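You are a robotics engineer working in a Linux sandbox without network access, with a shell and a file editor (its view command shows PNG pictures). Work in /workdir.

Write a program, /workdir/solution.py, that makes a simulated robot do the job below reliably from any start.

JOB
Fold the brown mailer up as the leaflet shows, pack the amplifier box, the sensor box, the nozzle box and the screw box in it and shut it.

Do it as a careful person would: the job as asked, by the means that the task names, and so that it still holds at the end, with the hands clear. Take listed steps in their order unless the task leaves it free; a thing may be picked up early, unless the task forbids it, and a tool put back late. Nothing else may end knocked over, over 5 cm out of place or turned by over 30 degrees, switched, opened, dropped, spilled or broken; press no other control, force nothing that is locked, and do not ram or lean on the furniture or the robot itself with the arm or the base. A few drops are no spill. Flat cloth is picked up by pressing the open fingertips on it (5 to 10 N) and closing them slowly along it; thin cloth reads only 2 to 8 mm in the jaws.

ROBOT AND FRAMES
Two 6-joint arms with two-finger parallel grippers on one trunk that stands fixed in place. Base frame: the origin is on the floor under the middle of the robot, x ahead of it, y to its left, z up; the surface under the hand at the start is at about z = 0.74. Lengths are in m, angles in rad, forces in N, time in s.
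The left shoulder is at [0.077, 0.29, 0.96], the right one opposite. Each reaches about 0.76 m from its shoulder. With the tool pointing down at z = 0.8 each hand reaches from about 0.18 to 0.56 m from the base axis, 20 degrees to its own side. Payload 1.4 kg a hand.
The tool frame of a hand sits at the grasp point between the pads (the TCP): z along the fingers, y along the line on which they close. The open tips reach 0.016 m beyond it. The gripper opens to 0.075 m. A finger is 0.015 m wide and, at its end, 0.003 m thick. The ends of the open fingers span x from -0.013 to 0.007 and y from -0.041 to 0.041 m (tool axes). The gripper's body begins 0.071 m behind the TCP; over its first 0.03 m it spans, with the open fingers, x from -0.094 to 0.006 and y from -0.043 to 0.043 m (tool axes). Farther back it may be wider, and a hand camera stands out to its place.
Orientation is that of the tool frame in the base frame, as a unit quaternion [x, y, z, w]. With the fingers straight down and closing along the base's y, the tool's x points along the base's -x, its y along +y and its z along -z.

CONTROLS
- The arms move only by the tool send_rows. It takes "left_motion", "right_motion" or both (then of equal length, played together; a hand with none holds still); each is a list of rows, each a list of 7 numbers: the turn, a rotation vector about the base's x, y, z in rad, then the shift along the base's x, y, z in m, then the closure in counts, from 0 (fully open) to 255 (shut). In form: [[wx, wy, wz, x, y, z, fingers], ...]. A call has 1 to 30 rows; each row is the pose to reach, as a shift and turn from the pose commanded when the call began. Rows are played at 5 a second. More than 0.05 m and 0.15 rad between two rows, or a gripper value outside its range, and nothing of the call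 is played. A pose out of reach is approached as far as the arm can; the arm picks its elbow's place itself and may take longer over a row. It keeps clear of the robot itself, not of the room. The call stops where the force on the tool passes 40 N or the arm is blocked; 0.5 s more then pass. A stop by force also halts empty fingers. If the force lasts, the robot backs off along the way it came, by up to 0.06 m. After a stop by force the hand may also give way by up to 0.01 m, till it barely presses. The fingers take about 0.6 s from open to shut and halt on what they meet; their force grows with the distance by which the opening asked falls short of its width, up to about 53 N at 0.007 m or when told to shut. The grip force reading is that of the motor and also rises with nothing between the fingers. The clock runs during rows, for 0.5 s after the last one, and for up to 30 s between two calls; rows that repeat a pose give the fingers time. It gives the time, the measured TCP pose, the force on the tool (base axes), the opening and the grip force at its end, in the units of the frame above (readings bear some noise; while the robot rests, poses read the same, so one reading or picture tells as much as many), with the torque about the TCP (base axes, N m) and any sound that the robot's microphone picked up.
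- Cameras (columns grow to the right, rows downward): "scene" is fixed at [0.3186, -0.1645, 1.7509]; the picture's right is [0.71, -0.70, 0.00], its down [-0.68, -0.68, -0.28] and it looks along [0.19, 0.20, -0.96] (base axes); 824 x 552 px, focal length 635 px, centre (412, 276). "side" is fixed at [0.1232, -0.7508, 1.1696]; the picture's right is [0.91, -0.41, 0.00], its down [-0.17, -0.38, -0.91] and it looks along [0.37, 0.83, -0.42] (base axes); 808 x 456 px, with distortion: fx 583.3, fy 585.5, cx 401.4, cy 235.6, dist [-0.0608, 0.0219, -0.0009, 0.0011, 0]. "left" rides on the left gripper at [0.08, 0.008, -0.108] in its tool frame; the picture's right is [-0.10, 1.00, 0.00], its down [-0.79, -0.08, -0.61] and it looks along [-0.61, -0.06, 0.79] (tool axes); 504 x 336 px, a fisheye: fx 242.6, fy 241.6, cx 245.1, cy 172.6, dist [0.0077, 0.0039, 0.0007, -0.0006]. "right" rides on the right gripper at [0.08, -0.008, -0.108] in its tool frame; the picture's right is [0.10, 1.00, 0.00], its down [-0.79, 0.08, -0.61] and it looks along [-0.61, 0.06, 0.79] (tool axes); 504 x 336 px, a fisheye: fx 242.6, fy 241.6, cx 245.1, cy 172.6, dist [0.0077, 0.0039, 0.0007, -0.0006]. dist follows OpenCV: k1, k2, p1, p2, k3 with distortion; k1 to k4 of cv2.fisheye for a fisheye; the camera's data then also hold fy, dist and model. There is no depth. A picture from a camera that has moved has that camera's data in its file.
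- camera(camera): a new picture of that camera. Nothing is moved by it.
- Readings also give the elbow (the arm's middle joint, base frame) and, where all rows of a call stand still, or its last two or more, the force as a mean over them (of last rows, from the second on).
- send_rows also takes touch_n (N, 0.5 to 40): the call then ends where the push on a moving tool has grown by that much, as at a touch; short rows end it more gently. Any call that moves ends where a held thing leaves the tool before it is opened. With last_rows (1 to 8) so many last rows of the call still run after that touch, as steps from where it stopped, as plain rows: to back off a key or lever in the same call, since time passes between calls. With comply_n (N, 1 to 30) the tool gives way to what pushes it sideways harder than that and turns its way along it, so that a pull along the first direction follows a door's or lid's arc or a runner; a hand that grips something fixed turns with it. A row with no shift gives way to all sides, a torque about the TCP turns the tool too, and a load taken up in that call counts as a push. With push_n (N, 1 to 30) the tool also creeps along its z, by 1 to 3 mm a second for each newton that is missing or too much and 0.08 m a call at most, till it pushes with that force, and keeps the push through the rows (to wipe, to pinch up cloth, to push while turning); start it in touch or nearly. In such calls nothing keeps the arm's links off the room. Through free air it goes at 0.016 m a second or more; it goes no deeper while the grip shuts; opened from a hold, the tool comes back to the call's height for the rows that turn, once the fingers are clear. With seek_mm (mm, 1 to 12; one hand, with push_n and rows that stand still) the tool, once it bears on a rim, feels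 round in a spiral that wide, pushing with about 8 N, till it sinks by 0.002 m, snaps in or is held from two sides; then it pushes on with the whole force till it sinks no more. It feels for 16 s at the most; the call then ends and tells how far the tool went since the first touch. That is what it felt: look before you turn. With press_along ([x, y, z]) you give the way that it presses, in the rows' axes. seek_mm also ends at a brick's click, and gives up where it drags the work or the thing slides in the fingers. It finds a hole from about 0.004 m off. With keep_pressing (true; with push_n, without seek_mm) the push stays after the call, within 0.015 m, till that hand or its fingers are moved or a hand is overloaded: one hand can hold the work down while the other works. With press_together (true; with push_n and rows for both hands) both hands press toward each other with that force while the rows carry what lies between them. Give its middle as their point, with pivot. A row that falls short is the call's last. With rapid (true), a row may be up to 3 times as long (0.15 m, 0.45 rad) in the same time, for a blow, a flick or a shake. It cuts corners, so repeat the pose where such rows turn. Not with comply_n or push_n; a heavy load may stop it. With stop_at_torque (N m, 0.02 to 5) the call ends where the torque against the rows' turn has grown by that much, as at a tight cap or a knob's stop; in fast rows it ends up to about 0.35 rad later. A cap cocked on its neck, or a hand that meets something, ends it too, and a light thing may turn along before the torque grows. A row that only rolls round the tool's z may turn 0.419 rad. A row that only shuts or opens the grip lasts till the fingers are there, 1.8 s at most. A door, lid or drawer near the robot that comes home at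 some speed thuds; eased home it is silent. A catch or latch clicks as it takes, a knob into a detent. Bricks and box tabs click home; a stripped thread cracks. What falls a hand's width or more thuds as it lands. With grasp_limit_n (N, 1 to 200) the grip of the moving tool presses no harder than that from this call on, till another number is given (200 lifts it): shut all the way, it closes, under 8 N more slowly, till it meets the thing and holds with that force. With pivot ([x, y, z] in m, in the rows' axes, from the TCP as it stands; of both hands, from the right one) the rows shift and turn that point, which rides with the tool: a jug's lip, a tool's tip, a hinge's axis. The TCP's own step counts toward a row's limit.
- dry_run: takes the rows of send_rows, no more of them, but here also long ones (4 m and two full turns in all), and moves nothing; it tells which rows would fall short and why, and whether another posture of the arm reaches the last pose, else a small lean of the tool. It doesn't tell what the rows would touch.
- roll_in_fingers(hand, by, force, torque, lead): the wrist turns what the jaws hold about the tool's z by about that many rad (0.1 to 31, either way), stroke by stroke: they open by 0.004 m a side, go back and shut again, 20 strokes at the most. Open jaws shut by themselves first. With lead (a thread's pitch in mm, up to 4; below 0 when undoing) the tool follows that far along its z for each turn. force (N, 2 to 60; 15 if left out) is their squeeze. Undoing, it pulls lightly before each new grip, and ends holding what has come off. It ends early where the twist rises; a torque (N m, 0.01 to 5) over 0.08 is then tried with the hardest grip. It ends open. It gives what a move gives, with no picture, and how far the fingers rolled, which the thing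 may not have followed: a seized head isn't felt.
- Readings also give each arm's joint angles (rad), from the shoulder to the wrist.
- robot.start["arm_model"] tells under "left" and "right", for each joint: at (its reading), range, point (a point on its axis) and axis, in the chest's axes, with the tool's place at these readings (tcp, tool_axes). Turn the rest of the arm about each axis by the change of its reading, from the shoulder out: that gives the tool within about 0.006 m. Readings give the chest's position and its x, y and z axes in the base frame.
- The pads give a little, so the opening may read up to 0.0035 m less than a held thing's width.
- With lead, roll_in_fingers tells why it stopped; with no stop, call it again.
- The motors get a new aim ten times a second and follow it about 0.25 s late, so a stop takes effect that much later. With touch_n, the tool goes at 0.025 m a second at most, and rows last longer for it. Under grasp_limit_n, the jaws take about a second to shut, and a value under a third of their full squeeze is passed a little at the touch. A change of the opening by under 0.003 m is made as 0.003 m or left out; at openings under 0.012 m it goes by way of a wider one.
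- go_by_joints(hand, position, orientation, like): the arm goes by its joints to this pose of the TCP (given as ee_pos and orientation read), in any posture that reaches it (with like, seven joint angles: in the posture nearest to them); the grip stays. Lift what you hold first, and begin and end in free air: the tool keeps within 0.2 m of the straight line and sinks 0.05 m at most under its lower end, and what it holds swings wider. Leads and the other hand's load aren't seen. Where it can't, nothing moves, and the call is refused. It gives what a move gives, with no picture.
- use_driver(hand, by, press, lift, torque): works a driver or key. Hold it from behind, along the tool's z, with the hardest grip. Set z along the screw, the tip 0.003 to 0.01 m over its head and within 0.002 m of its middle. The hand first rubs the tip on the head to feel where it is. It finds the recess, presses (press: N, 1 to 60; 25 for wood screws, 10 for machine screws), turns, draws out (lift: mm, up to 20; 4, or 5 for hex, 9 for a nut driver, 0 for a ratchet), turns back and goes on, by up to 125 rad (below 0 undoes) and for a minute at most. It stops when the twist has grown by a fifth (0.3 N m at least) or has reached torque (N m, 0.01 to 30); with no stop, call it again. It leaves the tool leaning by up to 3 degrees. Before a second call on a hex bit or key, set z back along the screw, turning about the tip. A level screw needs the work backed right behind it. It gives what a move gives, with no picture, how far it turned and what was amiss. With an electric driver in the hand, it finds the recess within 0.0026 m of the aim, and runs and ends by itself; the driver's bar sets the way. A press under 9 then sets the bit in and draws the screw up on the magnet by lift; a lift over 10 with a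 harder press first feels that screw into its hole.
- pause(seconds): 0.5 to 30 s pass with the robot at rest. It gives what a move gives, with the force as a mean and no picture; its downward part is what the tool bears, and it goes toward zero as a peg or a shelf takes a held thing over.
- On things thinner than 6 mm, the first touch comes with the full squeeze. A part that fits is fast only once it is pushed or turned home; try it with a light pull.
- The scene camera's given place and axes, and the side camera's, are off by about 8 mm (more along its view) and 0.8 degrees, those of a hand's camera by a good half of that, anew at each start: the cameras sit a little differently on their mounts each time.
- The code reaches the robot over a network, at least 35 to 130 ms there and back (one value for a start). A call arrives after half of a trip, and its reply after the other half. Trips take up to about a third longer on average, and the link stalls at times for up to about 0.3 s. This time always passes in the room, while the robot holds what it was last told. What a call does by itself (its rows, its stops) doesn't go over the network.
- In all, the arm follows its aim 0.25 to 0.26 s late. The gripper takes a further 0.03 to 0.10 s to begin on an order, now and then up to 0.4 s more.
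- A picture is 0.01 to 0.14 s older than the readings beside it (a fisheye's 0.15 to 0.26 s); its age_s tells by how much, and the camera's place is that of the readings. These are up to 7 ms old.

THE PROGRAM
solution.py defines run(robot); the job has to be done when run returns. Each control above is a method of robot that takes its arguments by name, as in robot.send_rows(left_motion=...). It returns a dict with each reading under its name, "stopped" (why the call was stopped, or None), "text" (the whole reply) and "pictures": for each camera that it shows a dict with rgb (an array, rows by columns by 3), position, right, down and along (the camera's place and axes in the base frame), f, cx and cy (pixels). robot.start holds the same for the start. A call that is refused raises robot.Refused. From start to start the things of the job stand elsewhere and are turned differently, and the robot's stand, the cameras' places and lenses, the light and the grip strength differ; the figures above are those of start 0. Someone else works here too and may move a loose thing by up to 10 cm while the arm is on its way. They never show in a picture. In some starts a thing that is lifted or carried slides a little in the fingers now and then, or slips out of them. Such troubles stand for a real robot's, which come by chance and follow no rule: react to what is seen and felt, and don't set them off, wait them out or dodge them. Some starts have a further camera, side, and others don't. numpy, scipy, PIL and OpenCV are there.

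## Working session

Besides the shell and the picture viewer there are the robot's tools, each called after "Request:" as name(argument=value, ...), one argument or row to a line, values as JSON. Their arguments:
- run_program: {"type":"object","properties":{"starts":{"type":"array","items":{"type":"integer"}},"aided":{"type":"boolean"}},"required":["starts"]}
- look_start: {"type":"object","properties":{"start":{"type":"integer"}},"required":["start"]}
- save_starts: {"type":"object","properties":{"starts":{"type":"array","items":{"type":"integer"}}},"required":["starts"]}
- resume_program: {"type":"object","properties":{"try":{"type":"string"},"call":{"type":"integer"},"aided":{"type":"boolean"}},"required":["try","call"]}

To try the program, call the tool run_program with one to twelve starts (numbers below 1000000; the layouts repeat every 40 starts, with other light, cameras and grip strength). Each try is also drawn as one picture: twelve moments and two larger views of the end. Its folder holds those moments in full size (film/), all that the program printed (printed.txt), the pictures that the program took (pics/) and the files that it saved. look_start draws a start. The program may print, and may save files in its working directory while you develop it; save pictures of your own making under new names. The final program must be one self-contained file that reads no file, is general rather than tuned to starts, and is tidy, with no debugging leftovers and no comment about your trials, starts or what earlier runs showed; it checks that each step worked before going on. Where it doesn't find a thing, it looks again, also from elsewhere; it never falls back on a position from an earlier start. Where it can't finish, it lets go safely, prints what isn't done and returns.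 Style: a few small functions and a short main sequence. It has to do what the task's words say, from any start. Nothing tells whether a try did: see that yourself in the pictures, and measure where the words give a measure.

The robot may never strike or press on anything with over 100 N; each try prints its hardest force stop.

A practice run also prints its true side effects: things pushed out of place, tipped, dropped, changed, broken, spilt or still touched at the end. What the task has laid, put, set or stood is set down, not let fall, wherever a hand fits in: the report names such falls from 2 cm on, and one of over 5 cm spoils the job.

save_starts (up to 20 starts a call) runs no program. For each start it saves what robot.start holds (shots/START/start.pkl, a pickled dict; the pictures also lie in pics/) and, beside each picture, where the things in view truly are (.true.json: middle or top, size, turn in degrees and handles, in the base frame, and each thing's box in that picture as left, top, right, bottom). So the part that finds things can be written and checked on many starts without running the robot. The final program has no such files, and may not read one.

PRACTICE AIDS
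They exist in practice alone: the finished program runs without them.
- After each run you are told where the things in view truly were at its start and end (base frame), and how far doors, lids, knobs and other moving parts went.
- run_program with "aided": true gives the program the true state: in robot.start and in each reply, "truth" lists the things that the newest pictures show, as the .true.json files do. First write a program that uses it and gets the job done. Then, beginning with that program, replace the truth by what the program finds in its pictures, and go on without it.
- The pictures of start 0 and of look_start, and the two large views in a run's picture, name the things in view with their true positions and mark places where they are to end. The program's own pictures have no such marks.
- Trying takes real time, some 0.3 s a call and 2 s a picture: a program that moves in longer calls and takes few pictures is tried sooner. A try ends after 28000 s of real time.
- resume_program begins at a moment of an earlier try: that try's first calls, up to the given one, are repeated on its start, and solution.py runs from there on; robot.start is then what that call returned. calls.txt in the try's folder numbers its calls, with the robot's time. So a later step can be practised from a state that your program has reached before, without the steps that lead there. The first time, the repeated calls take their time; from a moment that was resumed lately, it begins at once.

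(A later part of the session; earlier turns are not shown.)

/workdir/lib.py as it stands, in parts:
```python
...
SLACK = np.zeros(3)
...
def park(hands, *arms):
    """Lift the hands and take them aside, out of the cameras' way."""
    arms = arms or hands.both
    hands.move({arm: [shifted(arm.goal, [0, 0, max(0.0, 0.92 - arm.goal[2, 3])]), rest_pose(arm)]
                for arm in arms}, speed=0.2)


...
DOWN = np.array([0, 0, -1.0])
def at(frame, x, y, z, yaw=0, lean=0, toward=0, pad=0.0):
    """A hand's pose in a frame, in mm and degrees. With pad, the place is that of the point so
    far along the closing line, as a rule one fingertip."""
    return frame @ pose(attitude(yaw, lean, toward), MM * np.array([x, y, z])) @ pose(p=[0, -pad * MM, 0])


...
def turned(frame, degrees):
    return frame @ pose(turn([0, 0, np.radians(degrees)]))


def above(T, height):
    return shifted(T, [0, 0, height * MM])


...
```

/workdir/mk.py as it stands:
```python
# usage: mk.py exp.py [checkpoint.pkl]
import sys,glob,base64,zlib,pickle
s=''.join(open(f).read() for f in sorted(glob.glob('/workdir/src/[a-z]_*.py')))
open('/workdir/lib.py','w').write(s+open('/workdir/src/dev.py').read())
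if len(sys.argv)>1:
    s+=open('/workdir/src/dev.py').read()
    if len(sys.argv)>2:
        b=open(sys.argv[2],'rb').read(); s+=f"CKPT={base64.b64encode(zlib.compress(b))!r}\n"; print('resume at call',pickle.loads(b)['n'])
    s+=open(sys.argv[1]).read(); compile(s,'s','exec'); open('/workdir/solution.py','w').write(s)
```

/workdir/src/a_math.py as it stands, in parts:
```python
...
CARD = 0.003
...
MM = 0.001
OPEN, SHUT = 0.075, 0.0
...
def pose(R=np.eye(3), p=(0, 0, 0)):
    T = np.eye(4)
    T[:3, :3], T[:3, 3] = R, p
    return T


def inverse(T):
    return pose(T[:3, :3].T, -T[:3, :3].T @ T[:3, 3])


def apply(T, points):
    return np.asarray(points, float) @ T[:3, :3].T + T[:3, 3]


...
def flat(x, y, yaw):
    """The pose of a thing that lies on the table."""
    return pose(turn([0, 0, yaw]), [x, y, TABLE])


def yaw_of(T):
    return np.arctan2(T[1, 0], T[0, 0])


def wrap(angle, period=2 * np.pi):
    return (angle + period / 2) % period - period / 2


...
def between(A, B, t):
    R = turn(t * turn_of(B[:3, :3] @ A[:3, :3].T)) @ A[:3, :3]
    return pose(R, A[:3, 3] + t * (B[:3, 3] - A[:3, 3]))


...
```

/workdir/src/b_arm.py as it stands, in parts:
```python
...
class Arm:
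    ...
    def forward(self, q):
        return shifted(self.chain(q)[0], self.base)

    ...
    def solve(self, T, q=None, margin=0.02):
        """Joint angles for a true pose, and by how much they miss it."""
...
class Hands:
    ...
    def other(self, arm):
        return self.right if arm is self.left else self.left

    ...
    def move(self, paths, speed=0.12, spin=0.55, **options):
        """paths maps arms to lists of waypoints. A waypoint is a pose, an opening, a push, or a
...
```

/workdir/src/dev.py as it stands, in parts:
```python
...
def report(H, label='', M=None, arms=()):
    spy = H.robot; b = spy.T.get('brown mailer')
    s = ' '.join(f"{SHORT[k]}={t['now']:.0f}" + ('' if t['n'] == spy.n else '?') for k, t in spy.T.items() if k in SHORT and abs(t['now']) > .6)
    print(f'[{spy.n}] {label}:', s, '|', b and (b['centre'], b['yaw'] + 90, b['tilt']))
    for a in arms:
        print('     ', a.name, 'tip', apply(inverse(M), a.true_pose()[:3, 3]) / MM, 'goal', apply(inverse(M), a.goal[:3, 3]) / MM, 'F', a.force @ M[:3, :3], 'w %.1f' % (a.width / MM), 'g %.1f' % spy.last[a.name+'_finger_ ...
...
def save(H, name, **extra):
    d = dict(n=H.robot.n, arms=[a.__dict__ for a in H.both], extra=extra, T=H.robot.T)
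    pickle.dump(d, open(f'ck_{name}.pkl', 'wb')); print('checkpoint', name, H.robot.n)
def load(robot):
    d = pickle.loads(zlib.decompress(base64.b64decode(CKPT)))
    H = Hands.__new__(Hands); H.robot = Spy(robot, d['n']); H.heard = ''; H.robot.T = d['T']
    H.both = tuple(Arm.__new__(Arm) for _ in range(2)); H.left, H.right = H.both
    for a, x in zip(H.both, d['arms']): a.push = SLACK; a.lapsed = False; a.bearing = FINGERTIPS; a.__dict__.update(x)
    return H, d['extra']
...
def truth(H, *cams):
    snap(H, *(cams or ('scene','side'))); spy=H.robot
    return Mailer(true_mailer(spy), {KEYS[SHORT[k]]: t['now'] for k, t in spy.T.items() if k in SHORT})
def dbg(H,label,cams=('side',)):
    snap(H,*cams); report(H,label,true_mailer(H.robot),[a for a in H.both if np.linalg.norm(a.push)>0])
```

```bash
cd /workdir && cat > src/i_pack.py <<'E'


# ---------------------------------------------------------------- the small boxes

SIZES = {"amplifier": (84, 36), "nozzle": (72, 28), "screw": (46, 34), "sensor": (56, 38)}
SLOTS = {"amplifier": (2, 42, 0), "nozzle": (2, -46, 0), "screw": (-19, -4, 90), "sensor": (24, -4, 90)}
PACKING_LEAN = 28


def slot(mailer, name):
    u, v, yaw = SLOTS[name]
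    return turned(mailer.place @ pose(p=[u * MM, v * MM, CARD]), yaw)


def reach_margin(arm, T):
    """How far the nearest joint stays from its stop; below zero out of reach or too near the robot's stand."""
    q, miss = arm.solve(T, arm.home)
    bulges = apply(T, MM * np.array([(98, 0, -150), (98, 0, -116), (-44, 0, -215), (-94, 0, -100)]))
    if miss > MM or ((bulges[:, 0] < 0.18) & (bulges[:, 2] < 0.92)).any():
        return -1.0
    return min(np.min(q - arm.offset - arm.limits[:, 0]), np.min(arm.limits[:, 1] - q + arm.offset))


def by_joints(arm, T, start=None):
    """Waypoints for a long way through free air, on which no joint winds up against its stop."""
    first, last = arm.solve(arm.goal if start is None else start)[0], arm.solve(T, arm.home)[0]
    ends = [arm.forward(q) for q in (first, last)]
    shares = np.linspace(0, 1, 2 + int(np.abs(last - first).max() / 0.3))[1:-1]
    return [pose(arm.forward(first + t * (last - first))[:3, :3], between(*ends, t)[:3, 3]) for t in shares] + [T]


def take_box(hands, arm, grip, width):
    over = above(grip, 80)
    hands.move({arm: [(above(arm.goal, 0), min(OPEN, width + 0.022))] + by_joints(arm, over)}, speed=0.25, spin=0.7)
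    hands.move({arm: [above(grip, 20), above(grip, 10), above(grip, 4), grip]})
    hands.move({arm: [width - 0.008, grip, grip, grip]}, grasp_limit_n=16)
    return not hands.move({arm: [over]}, carrying=True) and abs(arm.width - width) < 0.005


def put_box(hands, arm, goal, width):
    over = above(goal, 80)
    if hands.move({arm: by_joints(arm, over)}, speed=0.2, spin=0.7, carrying=True):
        return False
    hands.move({arm: [above(goal, 16), above(goal, 8), above(goal, 3), (goal, 1.5 * DOWN)]}, speed=0.1)
    dbg(hands, 'down', (arm.name,))
    hands.move({arm: [width + 0.004, (goal, SLACK), above(goal, 14), over]}, grasp_limit_n=200)
    return True


def spread_boxes(hands, mailer, arm):
    """Push the two long boxes apart with the backs of the fingers, to make room between them."""
    T = at(mailer.place, 2, -4, 10, 0, PACKING_LEAN, 0)
    hands.move({arm: [(above(T, 80), 0.035), above(T, 10), T, 0.055, 0.068, 0.068, 0.06, above(T, 80)]})
E
cat > exp.py <<'E'
def true_box(H,name):
    t=H.robot.T[name+' box']; return flat(*t['centre'][:2],np.radians(t['yaw']))
def boxes(H,m):
    for n in SIZES:
        t=H.robot.T[n+' box']; print('   ',n,apply(inverse(m.place),t['centre'])/MM,'yaw %.0f'%np.degrees(wrap(np.radians(t['yaw'])-yaw_of(m.place),np.pi)),t['tilt'],H.robot.n-t['n'])
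def run(robot):
    H,X=load(robot); L,R=H.both; cam=X['cam']
    for name in SIZES:
        m=truth(H,'scene'); box=true_box(H,name); across=SLOTS[name][2]
        hold=lambda frame,flip: at(turned(frame,flip-across),0,0,6,0,PACKING_LEAN,0)
        opts=[(min(reach_margin(a,hold(box,f)),reach_margin(a,above(hold(box,f),80))),a.name,f) for a in H.both for f in (0,180)]
        print(name,[(round(o[0],2),)+o[1:] for o in opts]); _,an,f=max(opts); arm=L if an=='left' else R
        if H.other(arm).goal[1,3]*H.other(arm).side<.3: park(H,H.other(arm))
        w=SIZES[name][0 if across else 1]*MM
        ok=take_box(H,arm,hold(box,f),w); print('took',ok,arm.width)
        put_box(H,arm,hold(slot(m,name),0),w)
        if name=='nozzle': spread_boxes(H,m,arm)
        if name in ('nozzle','sensor'): park(H); m=truth(H,'scene'); boxes(H,m)
    report(H,'packed'); save(H,'packed',M=m.place,cam=cam)
E
python3 mk.py exp.py runs/075_start8/ck_box.pkl
```

```text
resume at call 223
```

Request:
resume_program(
  try="075_start8",
  call=223,
  aided=true,
)

```text
start 8: the program ran to its end; ended at 636 s after 43 calls; force stops 2, the hardest at 40 N; side effects: none; picture: runs/076_start8/film.png
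truly, at the start (base frame, m): brown mailer middle [0.401, 0.007, 0.741], turned -88.0 degrees; amplifier box middle [0.462, 0.265, 0.749], turned 133.0 degrees; brown mailer inside top [0.405, 0.007, 0.743], turned -88.0 degrees; sensor box middle [0.324, 0.325, 0.749], turned 123.0 degrees; nozzle box middle [0.532, -0.334, 0.749], turned -128.0 degrees; screw box middle [0.513, -0.239, 0.749], turned -66.0 degrees; brown mailer left front ear middle [0.315, 0.118, 0.741], turned to -0.0 degrees (shut 90.0, open 0.0); brown mailer left wall top middle [0.396, 0.162, 0.741], turned to 0.0 degrees (shut 90.0, open 0.0); brown mailer left inner wall middle [0.395, 0.194, 0.741], turned to 0.0 degrees (shut 90.0, open 0.0); brown mailer left outer wall middle [0.397, 0.13, 0.741], turned to -0.0 degrees (shut 90.0, open 0.0); brown mailer front wall middle [0.318, 0.005, 0.741], turned to 0.0 degrees (shut 90.0, open 0.0); brown mailer left back ear middle [0.479, 0.123, 0.741], turned to 0.0 degrees (shut 90.0, open 0.0); brown mailer back wall middle [0.484, 0.01, 0.741], turned to -0.0 degrees (shut 90.0, open 0.0); blue t-shirt middle [0.478, -0.602, 0.73], its own corners (two of the hem, then the upper outer ends) [[0.555, -0.418, 0.722], [0.627, -0.493, 0.722], [0.454, -0.602, 0.733], [0.508, -0.618, 0.729]], the middle of its top edge [0.684, -0.715, 0.732], 29% lying open; brown mailer right front ear middle [0.322, -0.109, 0.741], turned to -0.0 degrees (shut 90.0, open 0.0); brown mailer left lid wing middle [0.562, 0.115, 0.741], turned to 0.0 degrees (shut 90.0, open 0.0)
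truly, at the end (base frame, m): brown mailer middle [0.41, 0.078, 0.741], turned -96.0 degrees; amplifier box middle [0.415, 0.392, 0.749], turned 173.0 degrees; brown mailer inside top [0.414, 0.078, 0.743], turned -96.0 degrees; sensor box middle [0.431, 0.072, 0.752], turned 83.0 degrees; nozzle box middle [0.42, -0.074, 0.749], turned 177.0 degrees; screw box middle [0.413, -0.329, 0.749], turned -1.0 degrees; brown mailer left wall top middle [0.419, 0.168, 0.8], turned to 79.9 degrees (shut 90.0, open 0.0); brown mailer left outer wall middle [0.42, 0.171, 0.771], turned to 89.6 degrees (shut 90.0, open 0.0); brown mailer left inner wall middle [0.419, 0.164, 0.772], turned to 99.3 degrees (shut 90.0, open 0.0); brown mailer left lid wing middle [0.495, 0.173, 0.848], turned to 0.1 degrees (shut 90.0, open 0.0); blue t-shirt middle [0.478, -0.602, 0.73], its own corners (two of the hem, then the upper outer ends) [[0.555, -0.418, 0.722], [0.627, -0.493, 0.722], [0.454, -0.602, 0.733], [0.508, -0.618, 0.729]], the middle of its top edge [0.684, -0.715, 0.732], 29% lying open; brown mailer front wall middle [0.356, 0.084, 0.77], turned to 89.4 degrees (shut 90.0, open 0.0)
truly, parts that move: brown mailer left front ear turns from 90 (shut) to 0 (open) degrees: -0 at the start, -0 to 90.8 on the way, 89.5 at the end; brown mailer left wall top turns from 90 (shut) to 0 (open) degrees: 0 at the start, -0.2 to 96.9 on the way, 79.9 at the end; brown mailer left inner wall turns from 90 (shut) to 0 (open) degrees: 0 at the start, 0 to 108.5 on the way, 99.3 at the end; brown mailer left outer wall turns from 90 (shut) to 0 (open) degrees: -0 at the start, -0 to 90.3 on the way, 89.6 at the end; brown mailer front wall turns from 90 (shut) to 0 (open) degrees: 0 at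 the start, 0 to 92.5 on the way, 89.4 at the end; brown mailer left back ear turns from 90 (shut) to 0 (open) degrees: 0 at the start, 0 to 89.8 on the way, 89.5 at the end; brown mailer back wall turns from 90 (shut) to 0 (open) degrees: -0 at the start, -0 to 92.5 on the way, 90.4 at the end; brown mailer right front ear turns from 90 (shut) to 0 (open) degrees: -0 at the start, -0 to 89.6 on the way, 89.5 at the end
amplifier [(-1.0, 'left', 0), (np.float64(0.8), 'left', 180), (-1.0, 'right', 0), (-1.0, 'right', 180)]
  STOP 228 send_rows stopped in row 4 (left hand): the held thing left the tool; the commanded p
took False 0.0296
[231] down: Lfe=90 Lt=80 Li=99 Lo=90 F=89 Lbe=90 B=91 Rfe=90? Ri=86 Rt=93? Ro=90? lid=-22 Rbe=90? | ([0.422, -0.013, 0.741], -8.0, 0)
      left tip [-4.7 43.7  3.7] goal [ 2. 42.  9.] F [-0.   0.9  2.6] w 29.6 g 0.0 rot 1.2
nozzle [(-1.0, 'left', 0), (-1.0, 'left', 180), (-1.0, 'right', 0), (np.float64(0.77), 'right', 180)]
took True 0.0275
[241] down: Lfe=90? Lt=80? Li=99 Lo=90? F=89 Lbe=90? B=91 Rfe=90 Ri=86 Rt=93 Ro=90 lid=-23 Rbe=90? | ([0.404, 0.079, 0.746], -9.0, 5)
      right tip [  29.9 -137.4    6.3] goal [  35. -134.    9.] F [0.9 0.7 3.1] w 27.5 g 15.0 rot 1.1
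    amplifier [-27.1 314.9   9. ] yaw -1 0 0
    nozzle [  26.6 -148.     9. ] yaw 3 0 0
    screw [  48.4 -403.1    9. ] yaw 5 0 0
    sensor [-110.6  238.8    9. ] yaw -51 0 0
screw [(-1.0, 'left', 0), (-1.0, 'left', 180), (np.float64(0.37), 'right', 0), (np.float64(0.31), 'right', 180)]
  STOP 250 send_rows stopped in row 4 (right hand): the held thing left the tool; the commanded 
took False 0.0384
[253] down: Lfe=90 Lt=80 Li=99 Lo=90 F=89 Lbe=90? B=90 Rfe=90? Ri=86 Rt=93 Ro=90 lid=-24 Rbe=90? | ([0.409, 0.076, 0.741], -6.0, 0)
      right tip [-22.3  -8.4   4.7] goal [-19.  -4.   9.] F [1.5 2.6 2.9] w 38.4 g 0.2 rot 1.2
sensor [(np.float64(0.37), 'left', 0), (-1.0, 'left', 180), (-1.0, 'right', 0), (-1.0, 'right', 180)]
took True 0.055
[263] down: Lfe=90? Lt=80 Li=99 Lo=90 F=89 Lbe=90? B=90 Rfe=90? Ri=86 Rt=93 Ro=90 lid=-24 Rbe=90? | ([0.41, 0.078, 0.741], -6.0, 0)
      left tip [17.5 -1.6  5.7] goal [24. -4.  9.] F [-1.4  0.5  4.6] w 55.2 g 13.9 rot 1.3
    amplifier [-27.8 312.8   9. ] yaw -1 0 0
    nozzle [  25.8 -150.1    9. ] yaw 3 0 0
    screw [  45.5 -404.5    9. ] yaw 5 0 0
    sensor [21.5 -3.8 12. ] yaw 89 0 0
[266] packed: Lfe=90? Lt=80 Li=99 Lo=90 F=89 Lbe=90? B=90? Rfe=90? Ri=86? Rt=93? Ro=90? lid=-24? Rbe=90? | ([0.41, 0.078, 0.741], -6.0, 0)
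checkpoint packed 266
```

```bash
cd /workdir; ls; wc -l src/*
```

```text
cal0.py
exp.py
geo.py
lib.py
log8.pkl
mk.py
mont.py
pics
planviews.py
runs
shots
side.py
sim.py
solution.py
src
start0
t.py
v
   98 src/a_math.py
  194 src/b_arm.py
  137 src/c_vision.py
  124 src/d_calib.py
   64 src/dev.py
   57 src/e_model.py
  214 src/g_fold.py
  117 src/h_sides.py
   53 src/i_pack.py
 1058 total
```

```bash
cd /workdir; cat src/a_math.py src/b_arm.py
```

```text
"""Fold a roll-end mailer with two arms, pack four small boxes in it and shut it.

Poses are 4x4 matrices. A hand's pose is that of the point between its fingertips.
The mailer's frame lies under the middle of its floor: u toward the lid, v to the left, z up.
"""
import re

import cv2
import numpy as np
from scipy.ndimage import map_coordinates
from scipy.optimize import least_squares
from scipy.spatial.transform import Rotation

TABLE = 0.74
CARD = 0.003
TIP = 0.016
MM = 0.001
OPEN, SHUT = 0.075, 0.0
SIDES = {"left": 1, "right": -1}


class Failed(Exception):
    """A step could not be done."""


# ---------------------------------------------------------------- geometry

def unit(v):
    return np.asarray(v, float) / np.linalg.norm(v)


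def turn(w):
    return cv2.Rodrigues(np.asarray(w, float))[0]


def turn_of(R):
    return Rotation.from_matrix(R).as_rotvec()


def pose(R=np.eye(3), p=(0, 0, 0)):
    T = np.eye(4)
    T[:3, :3], T[:3, 3] = R, p
    return T


def inverse(T):
    return pose(T[:3, :3].T, -T[:3, :3].T @ T[:3, 3])


def apply(T, points):
    return np.asarray(points, float) @ T[:3, :3].T + T[:3, 3]


def shifted(T, by):
    return pose(T[:3, :3], T[:3, 3] + by)


def flat(x, y, yaw):
    """The pose of a thing that lies on the table."""
    return pose(turn([0, 0, yaw]), [x, y, TABLE])


def yaw_of(T):
    return np.arctan2(T[1, 0], T[0, 0])


def wrap(angle, period=2 * np.pi):
    return (angle + period / 2) % period - period / 2


def about(point, axis, angle):
    R = turn(unit(axis) * angle)
    return pose(R, point - R @ np.asarray(point, float))


def between(A, B, t):
    R = turn(t * turn_of(B[:3, :3] @ A[:3, :3].T)) @ A[:3, :3]
    return pose(R, A[:3, 3] + t * (B[:3, 3] - A[:3, 3]))


def gap(A, B):
    """Distance and angle between two poses."""
    return np.linalg.norm(B[:3, 3] - A[:3, 3]), np.linalg.norm(turn_of(B[:3, :3] @ A[:3, :3].T))


def square(R):
    u, _, v = np.linalg.svd(np.asarray(R, float))
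    return u @ v


def attitude(yaw=0, lean=0, toward=0):
    """Fingers down with the camera on the robot's side, turned by yaw, then leant so that
    they point toward the given bearing. All in degrees."""
    yaw, lean, toward = np.radians([yaw, lean, toward])
    down = np.diag([-1.0, 1, -1])
    return turn(lean * np.array([np.sin(toward), -np.cos(toward), 0])) @ turn([0, 0, yaw]) @ down


# ---------------------------------------------------------------- arms

JOINTS = [0, 1, 3, 4, 5, 6]
STIFFNESS = np.array([78.0, 75, 65, 11, 11, 10])
SLACK = np.zeros(3)
TO_TIP = pose(p=[0, 0, TIP])
FINGERTIPS, PALM = np.zeros(3), MM * np.array([6, 0, -87])


class Arm:
    """One arm: its kinematics, what is known of its errors, and what it was last told."""

    def __init__(self, name, start):
        model, chest = start["arm_model"][name], np.array(start["chest position"])
        self.name, self.side = name, SIDES[name]
        self.home = np.array(model["at"])[JOINTS]
        self.limits = np.array(model["range"])[JOINTS]
        self.points = np.array(model["point"])[JOINTS] + chest
        self.axes = np.array([unit(model["axis"][j]) for j in JOINTS])
        self.tool = pose(square(np.transpose(model["tool_axes"])), model["tcp"] + chest) @ TO_TIP
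        self.offset, self.base = np.zeros(6), np.zeros(3)
        self.friction = np.radians([0.2, 0.78, 0.45, 0.4, 0.45, 0.35])
        self.lead, self.lens, self.lapsed, self.bearing = np.zeros(6), None, False, FINGERTIPS
        self.read(start)
        self.opening = self.width
        self.rebase()

    def read(self, reply):
        n = self.name
        self.reading = pose(Rotation.from_quat(reply[n + "_orientation"]).as_matrix(),
                            reply[n + "_ee_pos"]) @ TO_TIP
        self.joints = np.array(reply[n + "_joint angles"])[JOINTS]
        self.width = reply[n + "_gripper_width"]
        self.force = np.array(reply.get(n + "_mean force", reply[n + "_force"]))

    def rebase(self):
        """Take the place where the arm is for the one it was told to go to."""
        self.aim, self.lead, self.push = self.reading, np.zeros(6), SLACK
        self.goal_joints = self.joints + self.offset
        self.goal = self.true_pose()

    def chain(self, q):
        """The tips' pose, and each joint's axis and a point on it."""
        R, t, axes, points = np.eye(3), np.zeros(3), [], []
        for axis, point, angle in zip(self.axes, self.points, q - self.home):
            axes.append(R @ axis)
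            points.append(R @ point + t)
            r = turn(axis * angle)
            t, R = t + R @ (point - r @ point), R @ r
        return pose(R, t) @ self.tool, np.array(axes), np.array(points)

    def forward(self, q):
        return shifted(self.chain(q)[0], self.base)

    def true_pose(self):
        return self.forward(self.joints + self.offset)

    def solve(self, T, q=None, margin=0.02):
        """Joint angles for a true pose, and by how much they miss it."""
        q = self.goal_joints if q is None else q
        low, high = (self.limits + self.offset[:, None] + [margin, -margin]).T
        for _ in range(40):
            now, axes, points = self.chain(q)
            error = np.r_[T[:3, 3] - self.base - now[:3, 3],
                          0.1 * turn_of(T[:3, :3] @ now[:3, :3].T)]
            if np.linalg.norm(error) < 5e-5:
                break
            J = np.r_[np.cross(axes, now[:3, 3] - points).T, 0.1 * axes.T]
            for _ in range(2):
                step = J.T @ np.linalg.solve(J @ J.T + 2e-5 * np.eye(6), error)
                J = J * ~(((q <= low) & (step < 0)) | ((q >= high) & (step > 0)))
            new = np.clip(q + step * min(1, 0.4 / (np.abs(step).max() + 1e-9)), low, high)
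            if np.abs(new - q).max() < 1e-4:
                break
            q = new
        return q, np.linalg.norm(error)

    def order(self, q, push=SLACK):
        """The pose to command so that the soft joints come to q and the tips push as asked."""
        self.lead = np.clip(self.lead + 3 * (q - self.goal_joints), -self.friction, self.friction)
        self.goal_joints, self.push = q, push
        tips, axes, points = self.chain(q)
        told = q - self.offset + self.lead + np.cross(axes, apply(tips, self.bearing) - points) @ push / STIFFNESS
        return self.chain(np.clip(told, *(self.limits + [0.004, -0.004]).T))[0]


def row_between(start, T, opening):
    shift = (T @ inverse(TO_TIP))[:3, 3] - (start @ inverse(TO_TIP))[:3, 3]
    counts = np.clip(255 * (1 - opening / OPEN), 0, 255)
    return [*map(float, turn_of(T[:3, :3] @ start[:3, :3].T)), *map(float, shift), float(counts)]


class Hands:
    """Moves both arms along paths of true poses."""

    def __init__(self, robot):
        self.robot = robot
        self.left, self.right = (Arm(name, robot.start) for name in SIDES)
        self.both = self.left, self.right
        self.heard = ""

    def other(self, arm):
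        return self.right if arm is self.left else self.left

    def take(self, reply):
        for arm in self.both:
            arm.read(reply)
        self.heard += reply["text"]
        return reply

    def picture(self, name):
        return self.robot.camera(camera=name)["pictures"][name]

    def jump(self, arm, T):
        """Go to a pose by the joints; this also makes the commanded pose known."""
        q, _ = arm.solve(T)
        aim = arm.order(q)
        tcp = aim @ inverse(TO_TIP)
        like = np.insert(q - arm.offset, 2, 0)
        reply = self.take(self.robot.go_by_joints(
            hand=arm.name, position=tcp[:3, 3].tolist(), like=like.tolist(),
            orientation=Rotation.from_matrix(tcp[:3, :3]).as_quat().tolist()))
        arm.aim, arm.goal = aim, T
        return reply

    def move(self, paths, speed=0.12, spin=0.55, **options):
        """paths maps arms to lists of waypoints. A waypoint is a pose, an opening, a push, or a
        tuple of such; what it leaves out stays. The arms pass their waypoints together.
        Returns why they were stopped, if they were."""
        steps = {arm: [] for arm in paths}
        last = {arm: (arm.goal, arm.opening, arm.push) for arm in paths}
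        for i in range(max(map(len, paths.values()))):
            ahead, count = {}, 1
            for arm, path in paths.items():
                ahead[arm] = waypoint(path[i], last[arm]) if i < len(path) else last[arm]
                (A, a, f), (B, b, g) = last[arm], ahead[arm]
                distance, angle = gap(A, B)
                count = max(count, 5 * distance / speed, 5 * angle / spin, abs(b - a) / 0.02,
                            np.linalg.norm(g - f) / 4)
            count = int(np.ceil(count - 1e-6))
            for arm in paths:
                (A, a, f), (B, b, g) = last[arm], ahead[arm]
                steps[arm] += [(between(A, B, t), a + (b - a) * t, f + (g - f) * t)
                               for t in np.arange(1, count + 1) / count]
            last = ahead
        return self.play(steps, **options)

    def play(self, steps, carrying=False, **options):
        """Send the steps as rows. An idle arm that lost its push at a stop gets it back."""
        count = len(next(iter(steps.values())))
        steps = {arm: [(arm.goal, arm.opening, arm.push)] * count for arm in self.both if arm.lapsed} | steps
        rows = [{arm: (arm.order(arm.solve(steps[arm][i][0])[0], steps[arm][i][2]), steps[arm][i][1])
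                 for arm in steps} for i in range(count)]
        for arm in steps:
            arm.goal, arm.lapsed = steps[arm][-1][0], False
        while rows:
            rows = short_rows([{arm: (arm.aim, arm.opening) for arm in steps}] + rows)
            batch = rows[:30]
            reply = self.take(self.robot.send_rows(**options, **{
                arm.name + "_motion": [row_between(arm.aim, *row[arm]) for row in batch] for arm in steps}))
            stopped = reply["stopped"] or ("out of reach" if "out of reach" in reply["text"] else None)
            row = re.search(r"in row (\d+)", reply["stopped"] or "")
            done = min(int(row[1]), len(batch)) if row else len(batch)
            for arm in steps:
                arm.aim, arm.opening = batch[done - 1][arm]
            for arm in self.both:
                if reply["stopped"] or arm.name + " hand out of reach" in reply["text"]:
                    arm.aim, arm.lapsed = arm.reading, arm not in steps and arm.push.any()
            if stopped and (carrying or "left the tool" not in stopped):
                for arm in steps:
                    if arm.aim is arm.reading:
                        arm.rebase()
                return stopped
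            rows = rows[done:] or rows[-1:] * bool(stopped)
        return None


def short_rows(rows):
    """The rows after the first, with more put in where the steps are too long."""
    out = []
    for last, row in zip(rows, rows[1:]):
        parts = max(int(np.ceil(max(d / 0.042, a / 0.14, 1e-6))) for d, a in (gap(last[arm][0], row[arm][0]) for arm in row))
        out += [{arm: (between(last[arm][0], T, k / parts), opening) for arm, (T, opening) in row.items()}
                for k in range(1, parts + 1)]
    return out


def waypoint(item, last):
    state = list(last)
    for part in item if isinstance(item, tuple) else (item,):
        state[(1, 2, 0)[np.ndim(part)]] = part
    return tuple(state)
```

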